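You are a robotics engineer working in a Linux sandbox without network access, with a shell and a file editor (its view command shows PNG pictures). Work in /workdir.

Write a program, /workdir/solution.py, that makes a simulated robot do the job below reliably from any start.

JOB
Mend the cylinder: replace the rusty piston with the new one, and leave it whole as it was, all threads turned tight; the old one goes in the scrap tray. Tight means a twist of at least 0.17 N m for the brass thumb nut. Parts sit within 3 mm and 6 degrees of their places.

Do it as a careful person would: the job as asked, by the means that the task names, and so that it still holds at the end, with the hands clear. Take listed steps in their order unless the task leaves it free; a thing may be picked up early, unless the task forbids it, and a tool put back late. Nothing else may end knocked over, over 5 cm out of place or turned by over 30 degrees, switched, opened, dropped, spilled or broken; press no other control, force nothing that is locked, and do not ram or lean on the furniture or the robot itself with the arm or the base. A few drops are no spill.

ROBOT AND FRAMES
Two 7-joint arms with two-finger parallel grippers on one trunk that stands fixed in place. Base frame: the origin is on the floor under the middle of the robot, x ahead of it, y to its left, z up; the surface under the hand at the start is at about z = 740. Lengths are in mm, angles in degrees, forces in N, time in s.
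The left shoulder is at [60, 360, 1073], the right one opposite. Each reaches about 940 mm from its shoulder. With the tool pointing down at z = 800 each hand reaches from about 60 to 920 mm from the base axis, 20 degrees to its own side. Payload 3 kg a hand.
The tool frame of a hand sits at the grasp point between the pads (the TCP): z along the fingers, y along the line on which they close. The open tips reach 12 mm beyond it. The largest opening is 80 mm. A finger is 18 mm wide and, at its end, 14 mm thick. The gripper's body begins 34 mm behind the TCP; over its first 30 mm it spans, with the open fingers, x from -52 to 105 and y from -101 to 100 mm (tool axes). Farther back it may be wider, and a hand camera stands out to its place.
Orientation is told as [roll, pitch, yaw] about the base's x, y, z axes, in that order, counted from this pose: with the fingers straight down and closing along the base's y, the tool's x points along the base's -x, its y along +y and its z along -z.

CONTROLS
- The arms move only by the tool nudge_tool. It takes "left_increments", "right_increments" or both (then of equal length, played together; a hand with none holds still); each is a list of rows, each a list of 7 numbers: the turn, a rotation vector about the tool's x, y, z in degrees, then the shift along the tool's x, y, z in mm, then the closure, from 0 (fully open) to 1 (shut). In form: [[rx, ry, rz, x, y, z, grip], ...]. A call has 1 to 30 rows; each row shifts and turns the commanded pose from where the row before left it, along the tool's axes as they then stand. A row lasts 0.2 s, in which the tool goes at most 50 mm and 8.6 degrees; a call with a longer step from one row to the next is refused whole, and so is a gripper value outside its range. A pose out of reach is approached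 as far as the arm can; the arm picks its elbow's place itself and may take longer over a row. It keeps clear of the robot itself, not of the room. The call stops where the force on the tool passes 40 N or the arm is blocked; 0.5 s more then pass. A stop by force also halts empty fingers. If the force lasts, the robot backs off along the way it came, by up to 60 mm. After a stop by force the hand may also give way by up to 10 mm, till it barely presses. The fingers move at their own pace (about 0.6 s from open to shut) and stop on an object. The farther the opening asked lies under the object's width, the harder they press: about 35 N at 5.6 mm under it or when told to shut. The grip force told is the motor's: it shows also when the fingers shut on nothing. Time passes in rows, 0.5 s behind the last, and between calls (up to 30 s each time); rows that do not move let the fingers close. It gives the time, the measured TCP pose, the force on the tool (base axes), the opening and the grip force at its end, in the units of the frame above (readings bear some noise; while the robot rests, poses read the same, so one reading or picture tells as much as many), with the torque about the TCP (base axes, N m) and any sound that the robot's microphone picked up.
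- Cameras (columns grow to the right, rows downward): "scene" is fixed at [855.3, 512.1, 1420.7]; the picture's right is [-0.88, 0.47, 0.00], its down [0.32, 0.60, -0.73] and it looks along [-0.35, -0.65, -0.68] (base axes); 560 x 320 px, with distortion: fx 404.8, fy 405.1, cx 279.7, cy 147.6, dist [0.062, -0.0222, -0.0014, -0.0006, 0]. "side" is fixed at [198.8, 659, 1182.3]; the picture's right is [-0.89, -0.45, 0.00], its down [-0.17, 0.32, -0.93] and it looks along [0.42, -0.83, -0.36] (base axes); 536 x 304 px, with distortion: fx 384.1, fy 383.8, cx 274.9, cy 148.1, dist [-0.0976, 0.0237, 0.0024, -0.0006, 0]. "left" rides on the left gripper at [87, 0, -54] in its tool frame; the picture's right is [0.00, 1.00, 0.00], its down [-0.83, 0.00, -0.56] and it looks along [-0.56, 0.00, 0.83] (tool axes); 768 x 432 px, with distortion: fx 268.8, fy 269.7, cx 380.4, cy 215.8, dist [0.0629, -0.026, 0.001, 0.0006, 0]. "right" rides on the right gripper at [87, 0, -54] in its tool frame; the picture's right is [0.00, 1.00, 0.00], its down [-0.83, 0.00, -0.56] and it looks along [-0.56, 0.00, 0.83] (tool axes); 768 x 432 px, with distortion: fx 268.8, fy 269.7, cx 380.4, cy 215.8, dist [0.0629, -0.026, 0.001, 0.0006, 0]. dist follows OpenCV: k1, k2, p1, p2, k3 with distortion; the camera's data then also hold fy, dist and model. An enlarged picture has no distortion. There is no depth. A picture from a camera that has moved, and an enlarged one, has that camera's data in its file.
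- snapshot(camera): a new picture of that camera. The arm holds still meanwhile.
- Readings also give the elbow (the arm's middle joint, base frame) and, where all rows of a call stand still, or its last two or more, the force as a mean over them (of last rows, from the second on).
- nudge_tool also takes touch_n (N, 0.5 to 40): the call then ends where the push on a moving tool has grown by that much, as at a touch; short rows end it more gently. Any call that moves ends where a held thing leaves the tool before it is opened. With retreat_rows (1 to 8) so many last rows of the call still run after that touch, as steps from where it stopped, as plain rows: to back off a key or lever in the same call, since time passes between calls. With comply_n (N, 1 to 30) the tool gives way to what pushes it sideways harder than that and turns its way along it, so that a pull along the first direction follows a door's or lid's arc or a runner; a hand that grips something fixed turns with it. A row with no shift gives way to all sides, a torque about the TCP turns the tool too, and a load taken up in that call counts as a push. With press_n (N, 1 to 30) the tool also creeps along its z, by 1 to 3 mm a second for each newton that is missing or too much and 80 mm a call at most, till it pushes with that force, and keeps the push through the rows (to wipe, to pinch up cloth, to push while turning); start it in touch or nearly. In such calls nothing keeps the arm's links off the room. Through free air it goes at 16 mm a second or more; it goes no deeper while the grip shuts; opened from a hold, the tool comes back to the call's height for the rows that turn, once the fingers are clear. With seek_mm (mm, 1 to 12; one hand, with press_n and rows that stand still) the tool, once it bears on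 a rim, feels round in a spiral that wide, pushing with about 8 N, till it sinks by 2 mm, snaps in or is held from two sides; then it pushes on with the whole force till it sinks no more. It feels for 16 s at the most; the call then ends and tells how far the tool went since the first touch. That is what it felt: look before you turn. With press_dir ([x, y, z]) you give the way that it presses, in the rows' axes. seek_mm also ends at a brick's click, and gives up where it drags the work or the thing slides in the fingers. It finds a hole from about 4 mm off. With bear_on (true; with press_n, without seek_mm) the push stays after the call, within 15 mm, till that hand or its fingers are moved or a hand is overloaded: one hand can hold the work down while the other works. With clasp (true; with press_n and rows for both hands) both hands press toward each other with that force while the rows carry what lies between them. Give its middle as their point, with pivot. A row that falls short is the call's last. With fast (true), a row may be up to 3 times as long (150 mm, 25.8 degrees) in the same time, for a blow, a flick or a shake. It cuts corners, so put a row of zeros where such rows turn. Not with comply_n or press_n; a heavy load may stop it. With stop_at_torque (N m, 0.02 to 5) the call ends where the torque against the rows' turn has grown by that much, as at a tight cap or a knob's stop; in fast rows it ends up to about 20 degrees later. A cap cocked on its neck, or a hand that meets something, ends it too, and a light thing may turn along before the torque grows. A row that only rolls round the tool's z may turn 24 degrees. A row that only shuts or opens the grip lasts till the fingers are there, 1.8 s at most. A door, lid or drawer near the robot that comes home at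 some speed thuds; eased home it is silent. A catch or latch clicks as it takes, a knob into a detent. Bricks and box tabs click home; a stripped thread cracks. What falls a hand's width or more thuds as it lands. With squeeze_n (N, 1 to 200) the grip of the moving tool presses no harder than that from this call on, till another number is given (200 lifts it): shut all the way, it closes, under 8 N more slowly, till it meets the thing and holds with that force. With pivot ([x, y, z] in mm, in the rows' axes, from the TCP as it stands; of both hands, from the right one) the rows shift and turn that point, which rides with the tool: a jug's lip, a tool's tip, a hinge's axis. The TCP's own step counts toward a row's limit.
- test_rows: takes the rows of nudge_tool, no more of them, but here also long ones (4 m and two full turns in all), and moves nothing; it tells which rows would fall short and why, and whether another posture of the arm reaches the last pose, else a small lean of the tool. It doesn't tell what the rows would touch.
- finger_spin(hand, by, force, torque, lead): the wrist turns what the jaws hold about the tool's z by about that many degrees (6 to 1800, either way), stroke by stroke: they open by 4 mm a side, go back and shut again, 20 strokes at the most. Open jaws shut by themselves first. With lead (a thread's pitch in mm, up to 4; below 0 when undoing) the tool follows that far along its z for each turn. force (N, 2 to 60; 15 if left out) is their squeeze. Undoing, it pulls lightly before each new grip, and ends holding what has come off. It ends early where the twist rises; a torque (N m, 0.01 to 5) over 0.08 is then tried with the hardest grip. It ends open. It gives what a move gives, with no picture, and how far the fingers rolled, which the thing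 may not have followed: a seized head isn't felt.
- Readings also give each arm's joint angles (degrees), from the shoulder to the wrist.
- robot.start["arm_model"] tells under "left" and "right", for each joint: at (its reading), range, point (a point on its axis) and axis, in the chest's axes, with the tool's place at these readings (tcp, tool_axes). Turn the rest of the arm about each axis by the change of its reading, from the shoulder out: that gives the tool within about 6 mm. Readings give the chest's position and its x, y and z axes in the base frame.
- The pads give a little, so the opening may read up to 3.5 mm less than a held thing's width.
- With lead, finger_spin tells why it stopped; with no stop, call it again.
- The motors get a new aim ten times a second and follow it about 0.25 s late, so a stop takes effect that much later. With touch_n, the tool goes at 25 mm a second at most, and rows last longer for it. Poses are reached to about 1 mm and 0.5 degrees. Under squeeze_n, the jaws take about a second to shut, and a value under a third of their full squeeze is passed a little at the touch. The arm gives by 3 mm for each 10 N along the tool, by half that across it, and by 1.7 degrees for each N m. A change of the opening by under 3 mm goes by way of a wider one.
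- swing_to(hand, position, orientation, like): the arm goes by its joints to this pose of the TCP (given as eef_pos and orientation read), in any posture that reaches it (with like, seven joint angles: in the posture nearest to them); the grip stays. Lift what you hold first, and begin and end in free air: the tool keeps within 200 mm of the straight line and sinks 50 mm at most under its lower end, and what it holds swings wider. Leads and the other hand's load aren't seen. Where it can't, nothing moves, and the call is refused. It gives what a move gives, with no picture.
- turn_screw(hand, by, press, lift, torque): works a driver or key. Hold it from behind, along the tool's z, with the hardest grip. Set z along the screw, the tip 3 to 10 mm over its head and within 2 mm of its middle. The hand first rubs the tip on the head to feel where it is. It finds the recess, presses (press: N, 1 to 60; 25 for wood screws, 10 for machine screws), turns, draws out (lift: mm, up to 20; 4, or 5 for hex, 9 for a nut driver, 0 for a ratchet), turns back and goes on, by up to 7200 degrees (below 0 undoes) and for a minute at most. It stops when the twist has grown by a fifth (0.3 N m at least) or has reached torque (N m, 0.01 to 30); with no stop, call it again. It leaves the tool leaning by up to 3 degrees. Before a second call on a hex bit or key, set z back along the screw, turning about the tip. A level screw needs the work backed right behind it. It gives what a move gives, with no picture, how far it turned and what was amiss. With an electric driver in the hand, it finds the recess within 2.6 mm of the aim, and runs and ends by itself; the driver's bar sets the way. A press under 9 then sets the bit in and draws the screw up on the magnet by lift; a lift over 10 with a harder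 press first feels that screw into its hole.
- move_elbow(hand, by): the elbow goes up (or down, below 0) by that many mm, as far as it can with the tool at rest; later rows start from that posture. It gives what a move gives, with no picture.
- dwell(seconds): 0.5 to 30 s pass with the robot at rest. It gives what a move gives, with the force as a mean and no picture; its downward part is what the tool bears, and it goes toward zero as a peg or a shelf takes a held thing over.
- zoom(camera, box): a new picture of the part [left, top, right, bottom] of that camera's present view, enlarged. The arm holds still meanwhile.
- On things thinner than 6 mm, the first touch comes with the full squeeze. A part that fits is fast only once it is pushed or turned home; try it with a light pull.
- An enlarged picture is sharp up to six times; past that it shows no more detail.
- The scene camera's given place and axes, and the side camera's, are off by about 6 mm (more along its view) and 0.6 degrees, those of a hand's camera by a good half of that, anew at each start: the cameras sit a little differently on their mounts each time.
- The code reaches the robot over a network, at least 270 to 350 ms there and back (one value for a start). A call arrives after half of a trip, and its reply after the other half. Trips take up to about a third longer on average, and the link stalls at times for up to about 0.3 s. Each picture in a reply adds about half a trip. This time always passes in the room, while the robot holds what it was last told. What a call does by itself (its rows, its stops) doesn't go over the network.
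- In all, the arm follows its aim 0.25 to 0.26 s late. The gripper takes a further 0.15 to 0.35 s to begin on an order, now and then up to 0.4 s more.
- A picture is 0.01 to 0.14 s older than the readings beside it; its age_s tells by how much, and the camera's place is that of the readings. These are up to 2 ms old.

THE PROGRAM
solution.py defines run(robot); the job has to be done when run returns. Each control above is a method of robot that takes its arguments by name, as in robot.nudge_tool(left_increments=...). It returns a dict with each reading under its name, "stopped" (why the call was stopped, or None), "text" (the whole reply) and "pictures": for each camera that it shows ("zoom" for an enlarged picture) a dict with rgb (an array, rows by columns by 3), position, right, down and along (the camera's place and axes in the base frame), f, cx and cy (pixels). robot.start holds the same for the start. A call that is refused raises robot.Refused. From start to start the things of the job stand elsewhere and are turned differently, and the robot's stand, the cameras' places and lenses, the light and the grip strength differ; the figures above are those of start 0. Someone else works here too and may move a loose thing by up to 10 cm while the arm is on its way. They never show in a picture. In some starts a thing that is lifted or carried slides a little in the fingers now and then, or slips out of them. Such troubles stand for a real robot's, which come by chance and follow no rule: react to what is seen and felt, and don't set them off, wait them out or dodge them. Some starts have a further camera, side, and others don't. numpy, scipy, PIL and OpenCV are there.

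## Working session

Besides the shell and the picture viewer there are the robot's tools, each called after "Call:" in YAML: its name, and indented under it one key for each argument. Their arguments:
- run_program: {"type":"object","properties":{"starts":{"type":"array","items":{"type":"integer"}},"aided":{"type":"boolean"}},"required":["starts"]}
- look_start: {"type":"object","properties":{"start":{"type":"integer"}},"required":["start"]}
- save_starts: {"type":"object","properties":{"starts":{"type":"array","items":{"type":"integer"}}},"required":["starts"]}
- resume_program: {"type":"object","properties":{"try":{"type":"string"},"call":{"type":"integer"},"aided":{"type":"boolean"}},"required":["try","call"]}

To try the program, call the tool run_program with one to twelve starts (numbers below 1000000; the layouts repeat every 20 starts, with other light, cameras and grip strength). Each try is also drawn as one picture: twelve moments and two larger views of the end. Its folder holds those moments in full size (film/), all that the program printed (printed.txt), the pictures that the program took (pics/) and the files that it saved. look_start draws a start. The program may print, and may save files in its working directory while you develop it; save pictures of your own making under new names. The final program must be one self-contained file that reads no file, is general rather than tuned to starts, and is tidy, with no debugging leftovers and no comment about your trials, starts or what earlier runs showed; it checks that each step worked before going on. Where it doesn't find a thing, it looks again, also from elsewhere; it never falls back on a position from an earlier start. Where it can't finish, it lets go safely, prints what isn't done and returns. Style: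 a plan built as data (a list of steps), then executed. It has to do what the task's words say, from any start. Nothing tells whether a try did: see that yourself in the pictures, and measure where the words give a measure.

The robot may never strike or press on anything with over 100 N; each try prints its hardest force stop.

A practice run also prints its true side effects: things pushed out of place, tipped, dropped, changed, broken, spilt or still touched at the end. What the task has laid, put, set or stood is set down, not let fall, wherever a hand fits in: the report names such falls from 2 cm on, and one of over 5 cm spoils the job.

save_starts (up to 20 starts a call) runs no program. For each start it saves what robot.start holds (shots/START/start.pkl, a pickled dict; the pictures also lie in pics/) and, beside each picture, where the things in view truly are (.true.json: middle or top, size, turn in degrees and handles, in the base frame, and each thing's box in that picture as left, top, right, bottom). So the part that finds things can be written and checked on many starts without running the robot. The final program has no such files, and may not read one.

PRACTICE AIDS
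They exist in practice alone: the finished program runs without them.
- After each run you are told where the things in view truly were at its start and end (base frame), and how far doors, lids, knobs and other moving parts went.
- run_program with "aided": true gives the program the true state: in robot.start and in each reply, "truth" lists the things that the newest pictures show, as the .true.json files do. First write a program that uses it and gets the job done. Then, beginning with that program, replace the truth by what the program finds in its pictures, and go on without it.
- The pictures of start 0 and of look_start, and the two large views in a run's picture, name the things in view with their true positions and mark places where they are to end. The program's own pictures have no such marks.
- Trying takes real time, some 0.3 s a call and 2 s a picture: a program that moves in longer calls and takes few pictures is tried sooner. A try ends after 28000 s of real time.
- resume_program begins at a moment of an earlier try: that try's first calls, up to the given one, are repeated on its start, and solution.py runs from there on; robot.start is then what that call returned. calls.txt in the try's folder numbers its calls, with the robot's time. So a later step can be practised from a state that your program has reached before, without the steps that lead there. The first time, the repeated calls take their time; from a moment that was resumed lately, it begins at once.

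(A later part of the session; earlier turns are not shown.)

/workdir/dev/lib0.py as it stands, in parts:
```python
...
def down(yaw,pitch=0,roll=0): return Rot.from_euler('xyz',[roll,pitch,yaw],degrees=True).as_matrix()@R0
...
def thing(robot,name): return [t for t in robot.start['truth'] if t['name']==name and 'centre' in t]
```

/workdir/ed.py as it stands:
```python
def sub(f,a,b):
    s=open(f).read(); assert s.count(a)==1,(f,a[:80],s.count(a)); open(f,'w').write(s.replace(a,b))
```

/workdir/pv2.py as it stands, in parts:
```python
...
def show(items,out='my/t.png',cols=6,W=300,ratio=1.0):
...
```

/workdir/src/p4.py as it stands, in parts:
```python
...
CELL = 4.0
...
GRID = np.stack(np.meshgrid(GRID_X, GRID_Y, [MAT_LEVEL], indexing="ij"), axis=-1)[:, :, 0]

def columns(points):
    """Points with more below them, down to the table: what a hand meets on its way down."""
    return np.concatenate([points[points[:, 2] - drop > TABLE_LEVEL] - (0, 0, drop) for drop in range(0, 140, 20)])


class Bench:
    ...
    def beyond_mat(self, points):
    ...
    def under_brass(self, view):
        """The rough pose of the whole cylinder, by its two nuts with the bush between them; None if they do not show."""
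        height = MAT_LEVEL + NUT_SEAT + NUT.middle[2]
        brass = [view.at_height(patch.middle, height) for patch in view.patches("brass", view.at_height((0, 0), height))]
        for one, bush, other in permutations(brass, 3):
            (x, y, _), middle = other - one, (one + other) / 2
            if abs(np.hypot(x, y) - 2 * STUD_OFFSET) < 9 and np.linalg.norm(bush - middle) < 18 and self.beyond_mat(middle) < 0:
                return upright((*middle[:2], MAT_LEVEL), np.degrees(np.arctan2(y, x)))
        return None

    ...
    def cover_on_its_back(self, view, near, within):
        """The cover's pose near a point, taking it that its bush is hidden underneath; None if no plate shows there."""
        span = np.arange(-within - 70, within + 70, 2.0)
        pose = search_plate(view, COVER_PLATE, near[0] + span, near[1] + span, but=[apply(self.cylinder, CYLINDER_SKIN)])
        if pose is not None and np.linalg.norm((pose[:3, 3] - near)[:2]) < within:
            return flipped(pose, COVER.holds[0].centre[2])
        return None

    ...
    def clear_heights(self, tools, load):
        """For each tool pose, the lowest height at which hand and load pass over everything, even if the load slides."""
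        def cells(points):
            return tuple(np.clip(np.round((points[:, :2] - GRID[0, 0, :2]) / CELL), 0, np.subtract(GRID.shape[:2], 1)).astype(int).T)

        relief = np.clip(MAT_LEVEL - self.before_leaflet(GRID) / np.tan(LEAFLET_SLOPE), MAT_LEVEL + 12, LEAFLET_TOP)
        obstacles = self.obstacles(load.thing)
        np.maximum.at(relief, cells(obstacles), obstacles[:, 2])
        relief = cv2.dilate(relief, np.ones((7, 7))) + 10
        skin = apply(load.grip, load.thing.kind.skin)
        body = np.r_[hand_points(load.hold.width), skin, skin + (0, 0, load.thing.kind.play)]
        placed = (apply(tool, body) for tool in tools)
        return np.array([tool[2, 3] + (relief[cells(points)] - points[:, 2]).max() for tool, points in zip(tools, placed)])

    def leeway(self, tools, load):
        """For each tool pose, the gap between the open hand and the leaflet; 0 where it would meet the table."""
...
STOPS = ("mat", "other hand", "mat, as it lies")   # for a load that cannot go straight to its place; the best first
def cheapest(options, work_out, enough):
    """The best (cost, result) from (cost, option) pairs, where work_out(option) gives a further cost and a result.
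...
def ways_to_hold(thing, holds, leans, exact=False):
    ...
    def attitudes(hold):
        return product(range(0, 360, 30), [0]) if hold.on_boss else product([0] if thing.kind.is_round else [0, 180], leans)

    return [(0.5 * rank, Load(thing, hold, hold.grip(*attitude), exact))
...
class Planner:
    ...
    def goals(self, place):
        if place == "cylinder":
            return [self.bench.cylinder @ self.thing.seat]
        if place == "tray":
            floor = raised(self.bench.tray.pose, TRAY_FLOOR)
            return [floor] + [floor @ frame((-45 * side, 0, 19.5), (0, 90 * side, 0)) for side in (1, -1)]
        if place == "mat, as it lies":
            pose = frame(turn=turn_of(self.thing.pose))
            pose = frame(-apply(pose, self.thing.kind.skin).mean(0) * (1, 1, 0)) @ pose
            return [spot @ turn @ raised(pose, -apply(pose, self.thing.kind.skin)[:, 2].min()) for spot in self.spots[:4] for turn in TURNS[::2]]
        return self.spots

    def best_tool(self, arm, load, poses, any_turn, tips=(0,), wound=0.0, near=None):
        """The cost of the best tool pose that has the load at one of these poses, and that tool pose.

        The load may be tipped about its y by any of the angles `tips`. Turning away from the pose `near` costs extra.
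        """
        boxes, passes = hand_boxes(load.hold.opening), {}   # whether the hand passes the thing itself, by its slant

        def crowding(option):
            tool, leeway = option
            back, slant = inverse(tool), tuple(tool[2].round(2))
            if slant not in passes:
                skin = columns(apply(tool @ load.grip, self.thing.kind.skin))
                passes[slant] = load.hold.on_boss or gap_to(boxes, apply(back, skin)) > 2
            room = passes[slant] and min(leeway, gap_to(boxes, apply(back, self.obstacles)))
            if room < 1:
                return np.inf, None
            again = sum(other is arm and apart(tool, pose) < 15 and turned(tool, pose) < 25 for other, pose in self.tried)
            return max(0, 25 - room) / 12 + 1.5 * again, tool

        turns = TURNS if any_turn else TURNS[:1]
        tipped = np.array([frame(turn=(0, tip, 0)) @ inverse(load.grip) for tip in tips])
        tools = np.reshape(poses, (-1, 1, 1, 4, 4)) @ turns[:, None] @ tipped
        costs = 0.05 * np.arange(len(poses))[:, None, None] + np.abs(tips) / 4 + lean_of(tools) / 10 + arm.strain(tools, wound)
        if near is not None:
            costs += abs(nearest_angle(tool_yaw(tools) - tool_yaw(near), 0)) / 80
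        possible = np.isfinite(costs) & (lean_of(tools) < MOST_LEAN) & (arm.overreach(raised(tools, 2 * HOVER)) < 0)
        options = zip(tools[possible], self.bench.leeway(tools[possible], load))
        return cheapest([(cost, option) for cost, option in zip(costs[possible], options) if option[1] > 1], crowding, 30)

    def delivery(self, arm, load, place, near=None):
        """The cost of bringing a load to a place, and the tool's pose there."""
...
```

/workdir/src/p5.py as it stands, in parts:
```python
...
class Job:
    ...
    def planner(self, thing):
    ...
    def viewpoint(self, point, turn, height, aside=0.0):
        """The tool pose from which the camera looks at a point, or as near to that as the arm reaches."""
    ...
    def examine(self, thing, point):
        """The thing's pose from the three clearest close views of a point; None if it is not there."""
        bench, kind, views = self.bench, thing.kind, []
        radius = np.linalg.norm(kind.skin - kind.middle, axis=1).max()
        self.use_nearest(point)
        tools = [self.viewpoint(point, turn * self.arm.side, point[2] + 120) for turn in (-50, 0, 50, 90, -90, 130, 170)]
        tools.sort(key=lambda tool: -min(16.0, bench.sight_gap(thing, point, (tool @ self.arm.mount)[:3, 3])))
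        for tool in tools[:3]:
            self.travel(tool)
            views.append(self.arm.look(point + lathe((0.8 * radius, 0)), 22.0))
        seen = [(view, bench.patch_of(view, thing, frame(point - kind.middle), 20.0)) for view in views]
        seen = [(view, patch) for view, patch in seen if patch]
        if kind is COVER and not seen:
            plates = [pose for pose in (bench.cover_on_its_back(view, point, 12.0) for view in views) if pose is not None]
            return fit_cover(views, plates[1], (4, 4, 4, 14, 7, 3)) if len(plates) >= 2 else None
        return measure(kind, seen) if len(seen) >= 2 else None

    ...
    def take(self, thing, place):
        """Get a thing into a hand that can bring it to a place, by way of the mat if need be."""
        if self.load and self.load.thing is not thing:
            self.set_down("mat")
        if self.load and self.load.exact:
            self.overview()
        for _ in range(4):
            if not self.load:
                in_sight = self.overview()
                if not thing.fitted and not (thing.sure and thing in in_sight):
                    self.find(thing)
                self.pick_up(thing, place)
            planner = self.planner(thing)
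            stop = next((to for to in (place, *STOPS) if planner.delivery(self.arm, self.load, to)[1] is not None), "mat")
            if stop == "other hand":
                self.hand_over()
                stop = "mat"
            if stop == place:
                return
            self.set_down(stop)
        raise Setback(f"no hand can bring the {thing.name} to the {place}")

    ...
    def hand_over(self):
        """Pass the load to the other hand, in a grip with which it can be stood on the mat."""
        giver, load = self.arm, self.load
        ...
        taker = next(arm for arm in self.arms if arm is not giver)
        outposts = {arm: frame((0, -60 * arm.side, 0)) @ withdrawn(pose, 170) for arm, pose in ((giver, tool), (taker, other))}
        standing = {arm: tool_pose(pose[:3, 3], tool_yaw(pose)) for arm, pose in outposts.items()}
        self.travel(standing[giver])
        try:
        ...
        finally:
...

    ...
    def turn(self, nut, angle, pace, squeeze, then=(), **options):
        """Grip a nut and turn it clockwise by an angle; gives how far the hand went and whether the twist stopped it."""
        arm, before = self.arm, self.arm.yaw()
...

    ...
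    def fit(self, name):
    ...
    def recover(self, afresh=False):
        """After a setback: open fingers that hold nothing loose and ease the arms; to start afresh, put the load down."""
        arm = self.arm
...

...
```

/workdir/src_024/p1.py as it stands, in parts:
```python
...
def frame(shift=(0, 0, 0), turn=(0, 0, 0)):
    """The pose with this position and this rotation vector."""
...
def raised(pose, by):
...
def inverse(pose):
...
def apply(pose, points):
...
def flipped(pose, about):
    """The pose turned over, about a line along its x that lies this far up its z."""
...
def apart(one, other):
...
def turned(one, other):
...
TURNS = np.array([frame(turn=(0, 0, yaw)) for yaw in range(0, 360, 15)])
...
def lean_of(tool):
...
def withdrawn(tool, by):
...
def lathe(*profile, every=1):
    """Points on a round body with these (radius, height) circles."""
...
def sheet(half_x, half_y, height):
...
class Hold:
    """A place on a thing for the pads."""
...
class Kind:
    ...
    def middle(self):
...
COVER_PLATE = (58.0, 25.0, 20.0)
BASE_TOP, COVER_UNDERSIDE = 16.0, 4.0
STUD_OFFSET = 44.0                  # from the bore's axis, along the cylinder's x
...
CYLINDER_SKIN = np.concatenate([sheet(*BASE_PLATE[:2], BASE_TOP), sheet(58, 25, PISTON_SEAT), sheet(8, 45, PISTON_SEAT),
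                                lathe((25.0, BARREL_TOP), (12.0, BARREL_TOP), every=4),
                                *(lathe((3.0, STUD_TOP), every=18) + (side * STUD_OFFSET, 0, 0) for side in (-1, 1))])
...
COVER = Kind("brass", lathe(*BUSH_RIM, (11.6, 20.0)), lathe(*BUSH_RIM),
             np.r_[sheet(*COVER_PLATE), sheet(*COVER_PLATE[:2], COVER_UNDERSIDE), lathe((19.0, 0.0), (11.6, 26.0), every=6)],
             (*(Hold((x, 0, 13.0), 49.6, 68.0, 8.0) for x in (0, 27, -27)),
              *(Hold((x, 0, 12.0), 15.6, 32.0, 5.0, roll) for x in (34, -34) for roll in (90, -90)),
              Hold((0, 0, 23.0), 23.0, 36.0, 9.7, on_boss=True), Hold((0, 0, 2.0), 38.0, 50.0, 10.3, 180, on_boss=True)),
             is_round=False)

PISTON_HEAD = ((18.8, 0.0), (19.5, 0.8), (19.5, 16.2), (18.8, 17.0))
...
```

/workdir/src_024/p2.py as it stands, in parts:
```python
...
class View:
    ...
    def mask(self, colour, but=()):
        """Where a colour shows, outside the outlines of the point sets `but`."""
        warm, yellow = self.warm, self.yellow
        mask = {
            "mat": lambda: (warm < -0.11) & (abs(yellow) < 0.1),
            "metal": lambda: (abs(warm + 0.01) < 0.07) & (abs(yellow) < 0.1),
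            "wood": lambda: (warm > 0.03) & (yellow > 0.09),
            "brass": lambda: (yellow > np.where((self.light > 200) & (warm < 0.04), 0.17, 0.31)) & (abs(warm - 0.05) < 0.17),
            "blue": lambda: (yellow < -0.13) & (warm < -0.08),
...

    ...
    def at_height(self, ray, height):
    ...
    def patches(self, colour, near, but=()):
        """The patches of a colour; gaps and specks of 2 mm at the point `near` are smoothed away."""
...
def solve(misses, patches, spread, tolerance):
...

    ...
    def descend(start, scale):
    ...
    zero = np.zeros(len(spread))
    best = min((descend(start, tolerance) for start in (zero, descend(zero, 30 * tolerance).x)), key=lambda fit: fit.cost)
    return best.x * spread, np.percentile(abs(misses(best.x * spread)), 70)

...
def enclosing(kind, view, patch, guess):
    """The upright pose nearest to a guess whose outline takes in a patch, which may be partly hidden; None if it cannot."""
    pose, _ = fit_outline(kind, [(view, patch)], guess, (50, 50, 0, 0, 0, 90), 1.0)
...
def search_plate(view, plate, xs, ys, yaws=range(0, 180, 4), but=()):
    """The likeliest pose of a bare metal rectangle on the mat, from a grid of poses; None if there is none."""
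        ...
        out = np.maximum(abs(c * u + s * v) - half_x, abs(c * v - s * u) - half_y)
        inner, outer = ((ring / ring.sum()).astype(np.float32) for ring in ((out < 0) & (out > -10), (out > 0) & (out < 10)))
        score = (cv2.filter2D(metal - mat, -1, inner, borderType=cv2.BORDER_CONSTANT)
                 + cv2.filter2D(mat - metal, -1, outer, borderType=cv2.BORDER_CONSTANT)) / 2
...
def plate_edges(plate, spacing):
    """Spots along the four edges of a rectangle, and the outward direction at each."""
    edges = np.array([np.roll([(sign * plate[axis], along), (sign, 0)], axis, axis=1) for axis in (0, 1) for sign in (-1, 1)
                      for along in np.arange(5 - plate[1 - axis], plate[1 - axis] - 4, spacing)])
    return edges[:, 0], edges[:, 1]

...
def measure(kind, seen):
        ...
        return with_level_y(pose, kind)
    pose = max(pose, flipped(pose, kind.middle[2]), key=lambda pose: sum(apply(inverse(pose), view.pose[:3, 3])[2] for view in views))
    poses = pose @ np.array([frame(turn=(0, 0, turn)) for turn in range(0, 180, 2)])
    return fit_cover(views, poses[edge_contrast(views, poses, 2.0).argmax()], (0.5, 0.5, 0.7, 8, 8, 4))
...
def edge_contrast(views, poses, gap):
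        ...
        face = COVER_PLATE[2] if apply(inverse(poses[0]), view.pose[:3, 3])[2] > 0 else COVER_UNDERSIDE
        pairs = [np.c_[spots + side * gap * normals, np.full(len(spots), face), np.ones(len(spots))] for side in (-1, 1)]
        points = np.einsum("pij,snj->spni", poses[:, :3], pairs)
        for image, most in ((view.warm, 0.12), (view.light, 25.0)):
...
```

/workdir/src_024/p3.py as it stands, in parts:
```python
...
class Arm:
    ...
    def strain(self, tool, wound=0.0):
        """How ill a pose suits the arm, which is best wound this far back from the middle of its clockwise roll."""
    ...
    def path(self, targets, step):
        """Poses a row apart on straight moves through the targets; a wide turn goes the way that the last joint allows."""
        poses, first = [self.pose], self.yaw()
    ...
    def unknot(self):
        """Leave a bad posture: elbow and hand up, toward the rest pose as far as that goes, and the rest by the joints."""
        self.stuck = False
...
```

```bash
cd /workdir && cat > e_.py <<'EOF'
from ed import sub
P=lambda n:f'src/p{n}.py'
sub(P(1),'''             np.r_[sheet(*COVER_PLATE), sheet(*COVER_PLATE[:2], COVER_UNDERSIDE), lathe((19.0, 0.0), (11.6, 26.0), every=6)],
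''','''             np.r_[sheet(*COVER_PLATE), sheet(*COVER_PLATE[:2], COVER_UNDERSIDE),
                   lathe((19.0, 0.0), (11.6, 26.0), every=6)],
''')
sub(P(1),'''              Hold((0, 0, 23.0), 23.0, 36.0, 9.7, on_boss=True), Hold((0, 0, 2.0), 38.0, 50.0, 10.3, 180, on_boss=True)),
''','''              Hold((0, 0, 23.0), 23.0, 36.0, 9.7, on_boss=True),
              Hold((0, 0, 2.0), 38.0, 50.0, 10.3, 180, on_boss=True)),
''')
sub(P(2),'''        warm, yellow = self.warm, self.yellow
''','''        warm, yellow = self.warm, self.yellow
        glare = (self.light > 200) & (warm < 0.04)
''')
sub(P(2),'np.where((self.light > 200) & (warm < 0.04), 0.17, 0.31)','np.where(glare, 0.17, 0.31)')
sub(P(2),'''    best = min((descend(start, tolerance) for start in (zero, descend(zero, 30 * tolerance).x)), key=lambda fit: fit.cost)
''','''    rough = descend(zero, 30 * tolerance).x
    best = min(descend(zero, tolerance), descend(rough, tolerance), key=lambda fit: fit.cost)
''')
sub(P(2),'"""The upright pose nearest to a guess whose outline takes in a patch, which may be partly hidden; None if it cannot."""','"""The upright pose near a guess whose outline takes in a patch that may be partly hidden, or None."""')
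sub(P(2),'''        inner, outer = ((ring / ring.sum()).astype(np.float32) for ring in ((out < 0) & (out > -10), (out > 0) & (out < 10)))
''','''        rings = (out < 0) & (out > -10), (out > 0) & (out < 10)
        inner, outer = ((ring / ring.sum()).astype(np.float32) for ring in rings)
''')
sub(P(2),'''axis, axis=1) for axis in (0, 1) for sign in (-1, 1)
''','''axis, axis=1)
                      for axis in (0, 1) for sign in (-1, 1)
''')
sub(P(2),'''    pose = max(pose, flipped(pose, kind.middle[2]), key=lambda pose: sum(apply(inverse(pose), view.pose[:3, 3])[2] for view in views))
''','''    if apply(inverse(pose), np.mean([view.pose[:3, 3] for view in views], axis=0))[2] < kind.middle[2]:
        pose = flipped(pose, kind.middle[2])
''')
sub(P(2),'''        pairs = [np.c_[spots + side * gap * normals, np.full(len(spots), face), np.ones(len(spots))] for side in (-1, 1)]
''','''        pairs = [np.c_[spots + side * gap * normals, np.tile((face, 1.0), (len(spots), 1))] for side in (-1, 1)]
''')
sub(P(3),'"""Poses a row apart on straight moves through the targets; a wide turn goes the way that the last joint allows."""','"""Poses a row apart on straight moves through the targets; a wide turn goes as the last joint allows."""')
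sub(P(3),'"""Leave a bad posture: elbow and hand up, toward the rest pose as far as that goes, and the rest by the joints."""','"""Leave a bad posture: elbow and hand up, toward the rest pose as far as that goes, then by the joints."""')
sub(P(4),'"""The rough pose of the whole cylinder, by its two nuts with the bush between them; None if they do not show."""','"""The rough pose of the whole cylinder, by its two nuts with the bush between them, or None."""')
sub(P(4),'''        brass = [view.at_height(patch.middle, height) for patch in view.patches("brass", view.at_height((0, 0), height))]
''','''        patches = view.patches("brass", view.at_height((0, 0), height))
        brass = [view.at_height(patch.middle, height) for patch in patches]
''')
sub(P(4),'''            if abs(np.hypot(x, y) - 2 * STUD_OFFSET) < 9 and np.linalg.norm(bush - middle) < 18 and self.beyond_mat(middle) < 0:
''','''            if (abs(np.hypot(x, y) - 2 * STUD_OFFSET) < 9 and np.linalg.norm(bush - middle) < 18
                    and self.beyond_mat(middle) < 0):
''')
sub(P(4),'''        pose = search_plate(view, COVER_PLATE, near[0] + span, near[1] + span, but=[apply(self.cylinder, CYLINDER_SKIN)])
''','''        cylinder = apply(self.cylinder, CYLINDER_SKIN)
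        pose = search_plate(view, COVER_PLATE, near[0] + span, near[1] + span, but=[cylinder])
''')
sub(P(4),'''        """For each tool pose, the lowest height at which hand and load pass over everything, even if the load slides."""
        def cells(points):
            return tuple(np.clip(np.round((points[:, :2] - GRID[0, 0, :2]) / CELL), 0, np.subtract(GRID.shape[:2], 1)).astype(int).T)

''','''        """For each tool pose, the lowest height at which hand and load pass over everything, even after a slide."""
''')
sub(P(4),'''def columns(points):''','''def cells(points):
    """The indices of the grid cells under points."""
    indices = np.round((points[:, :2] - GRID[0, 0, :2]) / CELL).astype(int)
    return tuple(np.clip(indices, 0, np.subtract(GRID.shape[:2], 1)).T)


def columns(points):''')
sub(P(4),'''        placed = (apply(tool, body) for tool in tools)
        return np.array([tool[2, 3] + (relief[cells(points)] - points[:, 2]).max() for tool, points in zip(tools, placed)])
''','''        lifts = [(relief[cells(points)] - points[:, 2]).max() for points in (apply(tool, body) for tool in tools)]
        return np.array(tools)[:, 2, 3] + lifts
''')
sub(P(4),'''        return product(range(0, 360, 30), [0]) if hold.on_boss else product([0] if thing.kind.is_round else [0, 180], leans)
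''','''        if hold.on_boss:
            return product(range(0, 360, 30), [0])
        return product([0] if thing.kind.is_round else [0, 180], leans)
''')
sub(P(4),'''            pose = frame(-apply(pose, self.thing.kind.skin).mean(0) * (1, 1, 0)) @ pose
            return [spot @ turn @ raised(pose, -apply(pose, self.thing.kind.skin)[:, 2].min()) for spot in self.spots[:4] for turn in TURNS[::2]]
''','''            skin = apply(pose, self.thing.kind.skin)
            foot = frame((*skin[:, :2].mean(0), skin[:, 2].min()))
            return [spot @ turn @ inverse(foot) @ pose for spot in self.spots[:4] for turn in TURNS[::2]]
''')
sub(P(4),'''            again = sum(other is arm and apart(tool, pose) < 15 and turned(tool, pose) < 25 for other, pose in self.tried)
''','''            again = sum(apart(tool, pose) < 15 and turned(tool, pose) < 25 for by, pose in self.tried if by is arm)
''')
sub(P(4),'''        costs = 0.05 * np.arange(len(poses))[:, None, None] + np.abs(tips) / 4 + lean_of(tools) / 10 + arm.strain(tools, wound)
''','''        ranks = np.arange(len(poses))[:, None, None]
        costs = 0.05 * ranks + np.abs(tips) / 4 + lean_of(tools) / 10 + arm.strain(tools, wound)
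''')
sub(P(4),'''        options = zip(tools[possible], self.bench.leeway(tools[possible], load))
        return cheapest([(cost, option) for cost, option in zip(costs[possible], options) if option[1] > 1], crowding, 30)
''','''        options = zip(costs[possible], tools[possible], self.bench.leeway(tools[possible], load))
        return cheapest([(cost, (tool, leeway)) for cost, tool, leeway in options if leeway > 1], crowding, 30)
''')
sub(P(5),'''        tools = [self.viewpoint(point, turn * self.arm.side, point[2] + 120) for turn in (-50, 0, 50, 90, -90, 130, 170)]
''','''        turns = self.arm.side * np.array([-50, 0, 50, 90, -90, 130, 170])
        tools = [self.viewpoint(point, turn, point[2] + 120) for turn in turns]
''')
sub(P(5),'''            plates = [pose for pose in (bench.cover_on_its_back(view, point, 12.0) for view in views) if pose is not None]
''','''            plates = [pose for view in views if (pose := bench.cover_on_its_back(view, point, 12.0)) is not None]
''')
sub(P(5),'''            stop = next((to for to in (place, *STOPS) if planner.delivery(self.arm, self.load, to)[1] is not None), "mat")
''','''            stop = next((to for to in (place, *STOPS) if planner.delivery(self.arm, self.load, to)[0] < np.inf), "mat")
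''')
sub(P(5),'''withdrawn(pose, 170) for arm, pose in ((giver, tool), (taker, other))}
''','''withdrawn(pose, 170)
                    for arm, pose in ((giver, tool), (taker, other))}
''')
sub(P(5),'"""Grip a nut and turn it clockwise by an angle; gives how far the hand went and whether the twist stopped it."""','"""Grip a nut and turn it clockwise; gives how far the hand went and whether the twist stopped it."""')
sub(P(5),'"""After a setback: open fingers that hold nothing loose and ease the arms; to start afresh, put the load down."""','"""After a setback: open fingers without a load and ease the arms; to start afresh, put a load down."""')
EOF
python3 e_.py; awk 'length>120{print FILENAME":"FNR": "$0}' src/p*.py; python3 build.py; (python3 ev.py cover; python3 ev.py nut; python3 t30.py cover 12; python3 t30.py nut 12) 2>&1 | tail -30
```

```text
2023 lines
numpy/_core/fromnumeric.py:3860: RuntimeWarning: Mean of empty slice.
  return _methods._mean(a, axis=axis, dtype=dtype,
numpy/_core/_methods.py:144: RuntimeWarning: invalid value encountered in scalar divide
  ret = ret.dtype.type(ret / rcount)
0 cases; bad 0 median nan
numpy/_core/fromnumeric.py:3860: RuntimeWarning: Mean of empty slice.
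  return _methods._mean(a, axis=axis, dtype=dtype,
numpy/_core/_methods.py:144: RuntimeWarning: invalid value encountered in scalar divide
  ret = ret.dtype.type(ret / rcount)
0 cases; bad 0 median nan
Counter({'mat': 5, 'other hand': 3, 'mat, as it lies': 3, 'cylinder': 1})
Counter({'mat, as it lies': 6, 'other hand': 5, 'cylinder': 1})
```

```bash
cd /workdir && cat ev.py | head -30; for k in COVER NUT; do python3 ev.py $k 2>&1 | tail -4; done
```

```text
# python3 ev.py KIND [all] : measure() on the saved examinations
from t17 import *
import multiprocessing as mp
cv2.setNumThreads(1)
CASES=pickle.load(open('cases.pkl','rb'))
def prepared(c):
    kind=globals()[c['kind']]; t=c['truth']
    vs=[View(p,c['gains'],c['corr']) for p in c['pics']]
    for v,p in zip(vs,c['pics']): v.rgb=p['rgb']
    but=[]
    if kind.colour=='brass':
        for o in c['all'] or []:
            if 'centre' in o and o['centre']!=t['centre'] and o['tilt']<1:
                if o['name']=='brass thumb nut': but.append(1.12*(NUT.hull-NUT.middle)+o['centre'])
                if o['name']=='cylinder cover': but.append(1.12*(COVER.hull-COVER.middle)+o['centre']+np.array((0,0,10)))
    seen=[(v,v.patch_of(kind,frame(c['point']-kind.middle),20.0,but)) for v in vs]
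    return kind,t,vs,[s for s in seen if s[1]]
def one(i):
    c=CASES[i]; kind,t,vs,seen=prepared(c)
    loc=apply(inverse(c['cyl']),t['centre']).round()
    head=f"{i} {c['run'][1:3]}/{c['run'][9:]}#{c['call']} at {loc} tilt {t['tilt']}: n{len(seen)}"
    pose=measure(kind,seen) if len(seen)>=2 else None
    if kind is COVER and not seen:
        b=Bench(); b.cylinder=c['cyl']; ps=[b.cover_on_its_back(v,c['point'],20.) for v in vs]; ps=[p for p in ps if p is not None]
        pose=fit_cover(vs,ps[1],(4,4,4,14,7,3)) if len(ps)>=2 else None
    if pose is None: return 99,head+' None'
    d=apply(pose,(0,0,{NUT:7.5,COVER:13}.get(kind,47)))-t['centre']; dt=tilt_of(pose)-t['tilt']
    dy=nearest_angle(heading_of(pose)-t['yaw'],0,180) if kind is COVER else 0
    return max(np.linalg.norm(d)/2.2,abs(dt)/5,abs(dy)/5),head+f" d {d.round(1)} dtilt {dt:.0f} dyaw {dy:.0f}"
if __name__=='__main__':
35 cases; bad 0 median 0.42
190 17/106#80 at [-18.  11. 104.] tilt 7: n3 d [0.3 1.5 1.4] dtilt -7 dyaw 0
212 17/109#314 at [ 253. -275.   -5.] tilt 0: n0 None
213 17/109#340 at [-165.   77.    7.] tilt 0: n0 None
114 cases; bad 3 median 0.61
```

```bash
cd /workdir && python3 build.py && cp -r src src_027
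```

```text
2023 lines
```

Call:
run_program:
  starts: [142,143,144,145,146,147,148,149,150,151,155,159]

```text
start 142: the program ran to its end; ended at 758 s after 315 calls; force stops 0; side effects: none; picture: runs/027_start142/film.png
truly, at the start (base frame, mm): demonstration cylinder middle [650.0, 0.0, 805.0], turned -123.0 degrees; new piston middle [678.0, 280.0, 799.0], turned -33.0 degrees; cylinder cover middle [650.0, 0.0, 841.0], turned -123.0 degrees; brass thumb nut middle [674.0, 37.0, 855.0], turned -123.0 degrees; brass thumb nut middle [626.0, -37.0, 855.0], turned -123.0 degrees; rusty piston middle [650.0, 0.0, 833.0], turned -123.0 degrees; scrap tray top [713.0, -235.0, 756.0], turned 91.0 degrees; cylinder service board middle [649.0, 14.0, 746.0], turned -89.0 degrees; scrap tray middle [713.0, -235.0, 767.0], turned -89.0 degrees
truly, at the end (base frame, mm): demonstration cylinder middle [650.0, 0.0, 805.0], turned -123.0 degrees; new piston middle [650.0, 0.0, 833.0], turned -67.0 degrees; cylinder cover middle [650.0, 0.0, 841.0], turned -123.0 degrees; brass thumb nut middle [674.0, 37.0, 855.0], turned 7.0 degrees; brass thumb nut middle [626.0, -37.0, 855.0], turned 7.0 degrees; rusty piston middle [712.0, -233.0, 803.0], turned -134.0 degrees; scrap tray top [713.0, -235.0, 756.0], turned 91.0 degrees
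FINISHED at call 315

start 143: the program ran to its end; ended at 716 s after 316 calls; force stops 0; side effects: none; picture: runs/027_start143/film.png
truly, at the start (base frame, mm): demonstration cylinder middle [488.0, 65.0, 805.0], turned -89.0 degrees; new piston middle [607.0, 26.0, 799.0], turned 174.0 degrees; cylinder cover middle [488.0, 65.0, 841.0], turned -89.0 degrees; brass thumb nut middle [487.0, 109.0, 855.0], turned -89.0 degrees; brass thumb nut middle [488.0, 21.0, 855.0], turned -89.0 degrees; rusty piston middle [488.0, 65.0, 833.0], turned -89.0 degrees; scrap tray top [565.0, -271.0, 756.0], turned 91.0 degrees; scrap tray middle [565.0, -271.0, 767.0], turned -89.0 degrees; cylinder leaflet middle [817.0, 206.0, 873.0], turned -90.0 degrees; cylinder service board middle [499.0, -22.0, 746.0], turned -89.0 degrees
truly, at the end (base frame, mm): demonstration cylinder middle [488.0, 65.0, 805.0], turned -89.0 degrees; new piston middle [487.0, 64.0, 833.0], turned 174.0 degrees; cylinder cover middle [488.0, 65.0, 841.0], turned -90.0 degrees; brass thumb nut middle [487.0, 109.0, 855.0], turned 5.0 degrees; brass thumb nut middle [488.0, 21.0, 855.0], turned 26.0 degrees; rusty piston middle [562.0, -268.0, 803.0], turned -89.0 degrees; scrap tray top [565.0, -271.0, 756.0], turned 91.0 degrees
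FINISHED at call 316

start 144: the program ran to its end; ended at 795 s after 344 calls; force stops 0; side effects: none; picture: runs/027_start144/film.png
truly, at the start (base frame, mm): demonstration cylinder middle [495.0, -128.0, 805.0], turned -100.0 degrees; new piston middle [625.0, -88.0, 799.0], turned -173.0 degrees; cylinder cover middle [495.0, -128.0, 841.0], turned -100.0 degrees; brass thumb nut middle [503.0, -85.0, 855.0], turned -100.0 degrees; brass thumb nut middle [487.0, -171.0, 855.0], turned -100.0 degrees; rusty piston middle [495.0, -128.0, 833.0], turned -100.0 degrees; scrap tray top [547.0, -334.0, 756.0], turned 90.0 degrees; cylinder service board middle [486.0, -84.0, 746.0], turned -90.0 degrees; scrap tray middle [547.0, -334.0, 767.0], turned -90.0 degrees
truly, at the end (base frame, mm): demonstration cylinder middle [495.0, -128.0, 805.0], turned -100.0 degrees; new piston middle [495.0, -129.0, 833.0], turned -168.0 degrees; cylinder cover middle [496.0, -129.0, 841.0], turned -100.0 degrees; brass thumb nut middle [503.0, -85.0, 855.0], turned 4.0 degrees; brass thumb nut middle [487.0, -172.0, 855.0], turned 3.0 degrees; rusty piston middle [544.0, -336.0, 803.0], turned -105.0 degrees; scrap tray top [547.0, -334.0, 756.0], turned 90.0 degrees; yellow light sensor middle [444.0, 668.0, 749.0], turned -15.0 degrees; scrap tray middle [547.0, -334.0, 767.0], turned -90.0 degrees
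Setback while trying to fit the cover: the cover is not as it was last seen.
FINISHED at call 344

start 145: the program ran to its end; ended at 839 s after 359 calls; force stops 0; side effects: none; picture: runs/027_start145/film.png
truly, at the start (base frame, mm): demonstration cylinder middle [545.0, 12.0, 805.0], turned -59.0 degrees; new piston middle [702.0, -30.0, 799.0], turned 45.0 degrees; cylinder cover middle [545.0, 12.0, 841.0], turned -59.0 degrees; brass thumb nut middle [522.0, 50.0, 855.0], turned -59.0 degrees; brass thumb nut middle [567.0, -26.0, 855.0], turned -59.0 degrees; rusty piston middle [545.0, 12.0, 833.0], turned -59.0 degrees; scrap tray top [622.0, -273.0, 756.0], turned 91.0 degrees; scrap tray middle [622.0, -273.0, 767.0], turned -89.0 degrees; cylinder service board middle [556.0, -24.0, 746.0], turned -89.0 degrees; cylinder leaflet middle [886.0, -31.0, 873.0], turned -88.0 degrees
truly, at the end (base frame, mm): demonstration cylinder middle [545.0, 12.0, 805.0], turned -59.0 degrees; new piston middle [545.0, 12.0, 833.0], turned 45.0 degrees; cylinder cover middle [546.0, 12.0, 841.0], turned -59.0 degrees; brass thumb nut middle [522.0, 50.0, 855.0], turned 135.0 degrees; brass thumb nut middle [567.0, -26.0, 855.0], turned -22.0 degrees; rusty piston middle [619.0, -273.0, 803.0], turned -59.0 degrees; scrap tray top [622.0, -273.0, 756.0], turned 91.0 degrees
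FINISHED at call 359

start 146: the program ran to its end; ended at 792 s after 349 calls; force stops 0; side effects: none; picture: runs/027_start146/film.png
truly, at the start (base frame, mm): demonstration cylinder middle [541.0, 241.0, 805.0], turned -99.0 degrees; new piston middle [598.0, 387.0, 799.0], turned -10.0 degrees; cylinder cover middle [541.0, 241.0, 841.0], turned -99.0 degrees; brass thumb nut middle [548.0, 284.0, 855.0], turned -99.0 degrees; brass thumb nut middle [534.0, 197.0, 855.0], turned -99.0 degrees; rusty piston middle [541.0, 241.0, 833.0], turned -99.0 degrees; scrap tray top [565.0, -82.0, 756.0], turned 92.0 degrees; scrap tray middle [565.0, -82.0, 767.0], turned -88.0 degrees; cylinder leaflet middle [813.0, 35.0, 873.0], turned -91.0 degrees; cylinder service board middle [495.0, 165.0, 746.0], turned -88.0 degrees
truly, at the end (base frame, mm): demonstration cylinder middle [540.0, 241.0, 805.0], turned -100.0 degrees; new piston middle [540.0, 241.0, 833.0], turned -5.0 degrees; cylinder cover middle [540.0, 241.0, 841.0], turned -100.0 degrees; brass thumb nut middle [547.0, 284.0, 855.0], turned 10.0 degrees; brass thumb nut middle [533.0, 198.0, 855.0], turned -171.0 degrees; rusty piston middle [565.0, -81.0, 803.0], turned -104.0 degrees; scrap tray top [565.0, -82.0, 756.0], turned 92.0 degrees
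FINISHED at call 349

start 147: the program ran to its end; ended at 794 s after 334 calls; force stops 0; side effects: none; picture: runs/027_start147/film.png
truly, at the start (base frame, mm): demonstration cylinder middle [549.0, 111.0, 805.0], turned -137.0 degrees; new piston middle [742.0, 181.0, 799.0], turned -107.0 degrees; cylinder cover middle [549.0, 111.0, 841.0], turned -137.0 degrees; brass thumb nut middle [582.0, 141.0, 855.0], turned -137.0 degrees; brass thumb nut middle [517.0, 81.0, 855.0], turned -137.0 degrees; rusty piston middle [549.0, 111.0, 833.0], turned -137.0 degrees; scrap tray top [649.0, -158.0, 756.0], turned 91.0 degrees; scrap tray middle [649.0, -158.0, 767.0], turned -89.0 degrees; cylinder service board middle [586.0, 91.0, 746.0], turned -89.0 degrees; cylinder leaflet middle [934.0, 98.0, 873.0], turned -94.0 degrees
truly, at the end (base frame, mm): demonstration cylinder middle [549.0, 111.0, 805.0], turned -137.0 degrees; new piston middle [549.0, 111.0, 833.0], turned -139.0 degrees; cylinder cover middle [549.0, 111.0, 841.0], turned -137.0 degrees; brass thumb nut middle [581.0, 141.0, 855.0], turned -5.0 degrees; brass thumb nut middle [517.0, 82.0, 855.0], turned -30.0 degrees; rusty piston middle [646.0, -157.0, 803.0], turned -135.0 degrees; scrap tray top [649.0, -158.0, 756.0], turned 91.0 degrees
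FINISHED at call 334

start 148: the program ran to its end; ended at 1050 s after 438 calls; force stops 0; side effects: none; picture: runs/027_start148/film.png
truly, at the start (base frame, mm): demonstration cylinder middle [701.0, 59.0, 805.0], turned -89.0 degrees; new piston middle [636.0, 357.0, 799.0], turned -27.0 degrees; cylinder cover middle [701.0, 59.0, 841.0], turned -89.0 degrees; brass thumb nut middle [700.0, 103.0, 855.0], turned -89.0 degrees; brass thumb nut middle [701.0, 15.0, 855.0], turned -89.0 degrees; rusty piston middle [701.0, 59.0, 833.0], turned -89.0 degrees; scrap tray top [723.0, -118.0, 756.0], turned 92.0 degrees; cylinder service board middle [655.0, 130.0, 746.0], turned -88.0 degrees; scrap tray middle [723.0, -118.0, 767.0], turned -88.0 degrees
truly, at the end (base frame, mm): demonstration cylinder middle [700.0, 59.0, 805.0], turned -89.0 degrees; new piston middle [701.0, 60.0, 833.0], turned -27.0 degrees; cylinder cover middle [701.0, 60.0, 841.0], turned -89.0 degrees; brass thumb nut middle [700.0, 103.0, 855.0], turned 130.0 degrees; brass thumb nut middle [701.0, 15.0, 855.0], turned 68.0 degrees; rusty piston middle [722.0, -119.0, 803.0], turned -89.0 degrees; scrap tray top [723.0, -118.0, 756.0], turned 92.0 degrees
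Setback while trying to take off the first nut: the first nut slipped out of the fingers.
Setback while trying to take off the first nut: the first nut slipped out of the fingers.
Setback while trying to take off the first nut: the first nut slipped out of the fingers.
FINISHED at call 438

start 149: the program ran to its end; ended at 730 s after 316 calls; force stops 0; side effects: none; picture: runs/027_start149/film.png
truly, at the start (base frame, mm): demonstration cylinder middle [461.0, -138.0, 805.0], turned -85.0 degrees; new piston middle [602.0, 4.0, 799.0], turned -50.0 degrees; cylinder cover middle [461.0, -138.0, 841.0], turned -85.0 degrees; brass thumb nut middle [457.0, -94.0, 855.0], turned -85.0 degrees; brass thumb nut middle [465.0, -182.0, 855.0], turned -85.0 degrees; rusty piston middle [461.0, -138.0, 833.0], turned -85.0 degrees; scrap tray top [558.0, -344.0, 756.0], turned 92.0 degrees; cylinder leaflet middle [843.0, -48.0, 873.0], turned -86.0 degrees; scrap tray middle [558.0, -344.0, 767.0], turned -88.0 degrees; cylinder service board middle [490.0, -96.0, 746.0], turned -88.0 degrees
truly, at the end (base frame, mm): demonstration cylinder middle [461.0, -138.0, 805.0], turned -85.0 degrees; new piston middle [461.0, -139.0, 833.0], turned -45.0 degrees; cylinder cover middle [461.0, -139.0, 841.0], turned -85.0 degrees; brass thumb nut middle [457.0, -94.0, 855.0], turned 58.0 degrees; brass thumb nut middle [465.0, -182.0, 855.0], turned 27.0 degrees; rusty piston middle [556.0, -343.0, 803.0], turned -89.0 degrees; scrap tray top [558.0, -344.0, 756.0], turned 92.0 degrees; yellow light sensor middle [444.0, 668.0, 749.0], turned -15.0 degrees; scrap tray middle [558.0, -344.0, 767.0], turned -88.0 degrees
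FINISHED at call 316

start 150: the program ran to its end; ended at 752 s after 318 calls; force stops 0; side effects: none; picture: runs/027_start150/film.png
truly, at the start (base frame, mm): demonstration cylinder middle [528.0, -7.0, 805.0], turned -123.0 degrees; new piston middle [524.0, 248.0, 799.0], turned -93.0 degrees; cylinder cover middle [528.0, -7.0, 841.0], turned -123.0 degrees; brass thumb nut middle [552.0, 29.0, 855.0], turned -123.0 degrees; brass thumb nut middle [504.0, -44.0, 855.0], turned -123.0 degrees; rusty piston middle [528.0, -7.0, 833.0], turned -123.0 degrees; scrap tray top [569.0, -296.0, 756.0], turned 92.0 degrees; scrap tray middle [569.0, -296.0, 767.0], turned -88.0 degrees; cylinder service board middle [500.0, -48.0, 746.0], turned -88.0 degrees
truly, at the end (base frame, mm): demonstration cylinder middle [529.0, -8.0, 805.0], turned -124.0 degrees; new piston middle [529.0, -8.0, 833.0], turned -97.0 degrees; cylinder cover middle [529.0, -8.0, 841.0], turned -123.0 degrees; brass thumb nut middle [553.0, 29.0, 855.0], turned -72.0 degrees; brass thumb nut middle [504.0, -44.0, 855.0], turned -11.0 degrees; rusty piston middle [568.0, -296.0, 803.0], turned -134.0 degrees; scrap tray top [569.0, -296.0, 756.0], turned 92.0 degrees; yellow light sensor middle [444.0, 618.0, 749.0], turned -15.0 degrees; purple mini valve middle [578.0, 620.0, 749.0], turned 10.0 degrees; scrap tray middle [569.0, -296.0, 767.0], turned -88.0 degrees
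FINISHED at call 318

start 151: the program ran to its end; ended at 758 s after 323 calls; force stops 0; side effects: none; picture: runs/027_start151/film.png
truly, at the start (base frame, mm): demonstration cylinder middle [669.0, 157.0, 805.0], turned -139.0 degrees; new piston middle [677.0, 300.0, 799.0], turned -17.0 degrees; cylinder cover middle [669.0, 157.0, 841.0], turned -139.0 degrees; brass thumb nut middle [702.0, 185.0, 855.0], turned -139.0 degrees; brass thumb nut middle [636.0, 128.0, 855.0], turned -139.0 degrees; rusty piston middle [669.0, 157.0, 833.0], turned -139.0 degrees; scrap tray top [711.0, -70.0, 756.0], turned 89.0 degrees; scrap tray middle [711.0, -70.0, 767.0], turned -91.0 degrees; cylinder service board middle [654.0, 180.0, 746.0], turned -91.0 degrees; cylinder leaflet middle [961.0, 7.0, 873.0], turned -81.0 degrees
truly, at the end (base frame, mm): demonstration cylinder middle [669.0, 157.0, 805.0], turned -139.0 degrees; new piston middle [669.0, 157.0, 833.0], turned -21.0 degrees; cylinder cover middle [669.0, 156.0, 841.0], turned -139.0 degrees; brass thumb nut middle [703.0, 186.0, 855.0], turned -15.0 degrees; brass thumb nut middle [636.0, 128.0, 855.0], turned -6.0 degrees; rusty piston middle [710.0, -69.0, 803.0], turned -136.0 degrees; scrap tray top [712.0, -70.0, 756.0], turned 89.0 degrees
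FINISHED at call 323

start 155: the program ran to its end; ended at 911 s after 373 calls; force stops 0; side effects: none; picture: runs/027_start155/film.png
truly, at the start (base frame, mm): demonstration cylinder middle [529.0, 38.0, 805.0], turned -79.0 degrees; new piston middle [751.0, 163.0, 778.0], turned 22.0 degrees; cylinder cover middle [529.0, 38.0, 841.0], turned -79.0 degrees; brass thumb nut middle [520.0, 82.0, 855.0], turned -79.0 degrees; brass thumb nut middle [537.0, -5.0, 855.0], turned -79.0 degrees; rusty piston middle [529.0, 38.0, 833.0], turned -79.0 degrees; scrap tray top [588.0, -235.0, 756.0], turned 88.0 degrees; scrap tray middle [588.0, -235.0, 767.0], turned -92.0 degrees; cylinder leaflet middle [872.0, 98.0, 873.0], turned -81.0 degrees; cylinder service board middle [535.0, 16.0, 746.0], turned -92.0 degrees
truly, at the end (base frame, mm): demonstration cylinder middle [529.0, 39.0, 805.0], turned -78.0 degrees; new piston middle [529.0, 38.0, 833.0], turned -95.0 degrees; cylinder cover middle [529.0, 38.0, 841.0], turned -79.0 degrees; brass thumb nut middle [520.0, 82.0, 855.0], turned 53.0 degrees; brass thumb nut middle [537.0, -5.0, 855.0], turned 23.0 degrees; rusty piston middle [589.0, -235.0, 803.0], turned -78.0 degrees; scrap tray top [588.0, -235.0, 756.0], turned 88.0 degrees
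Setback while trying to fit the cover: the cover is not as it was last seen.
FINISHED at call 373

start 159: the program ran to its end; ended at 838 s after 362 calls; force stops 0; side effects: none; picture: runs/027_start159/film.png
truly, at the start (base frame, mm): demonstration cylinder middle [514.0, -139.0, 805.0], turned -112.0 degrees; new piston middle [753.0, -40.0, 778.0], turned -121.0 degrees; cylinder cover middle [514.0, -139.0, 841.0], turned -112.0 degrees; brass thumb nut middle [531.0, -98.0, 855.0], turned -112.0 degrees; brass thumb nut middle [498.0, -180.0, 855.0], turned -112.0 degrees; rusty piston middle [514.0, -139.0, 833.0], turned -112.0 degrees; scrap tray top [603.0, -332.0, 756.0], turned 92.0 degrees; scrap tray middle [603.0, -332.0, 767.0], turned -88.0 degrees; cylinder service board middle [535.0, -84.0, 746.0], turned -88.0 degrees; cylinder leaflet middle [875.0, -131.0, 873.0], turned -84.0 degrees
truly, at the end (base frame, mm): demonstration cylinder middle [514.0, -139.0, 805.0], turned -112.0 degrees; new piston middle [514.0, -138.0, 833.0], turned -63.0 degrees; cylinder cover middle [515.0, -138.0, 841.0], turned -112.0 degrees; brass thumb nut middle [531.0, -98.0, 855.0], turned 4.0 degrees; brass thumb nut middle [498.0, -179.0, 855.0], turned -13.0 degrees; rusty piston middle [601.0, -332.0, 803.0], turned -119.0 degrees; scrap tray top [603.0, -332.0, 756.0], turned 92.0 degrees; yellow light sensor middle [494.0, 618.0, 749.0], turned -15.0 degrees; scrap tray middle [603.0, -332.0, 767.0], turned -88.0 degrees
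FINISHED at call 362
```

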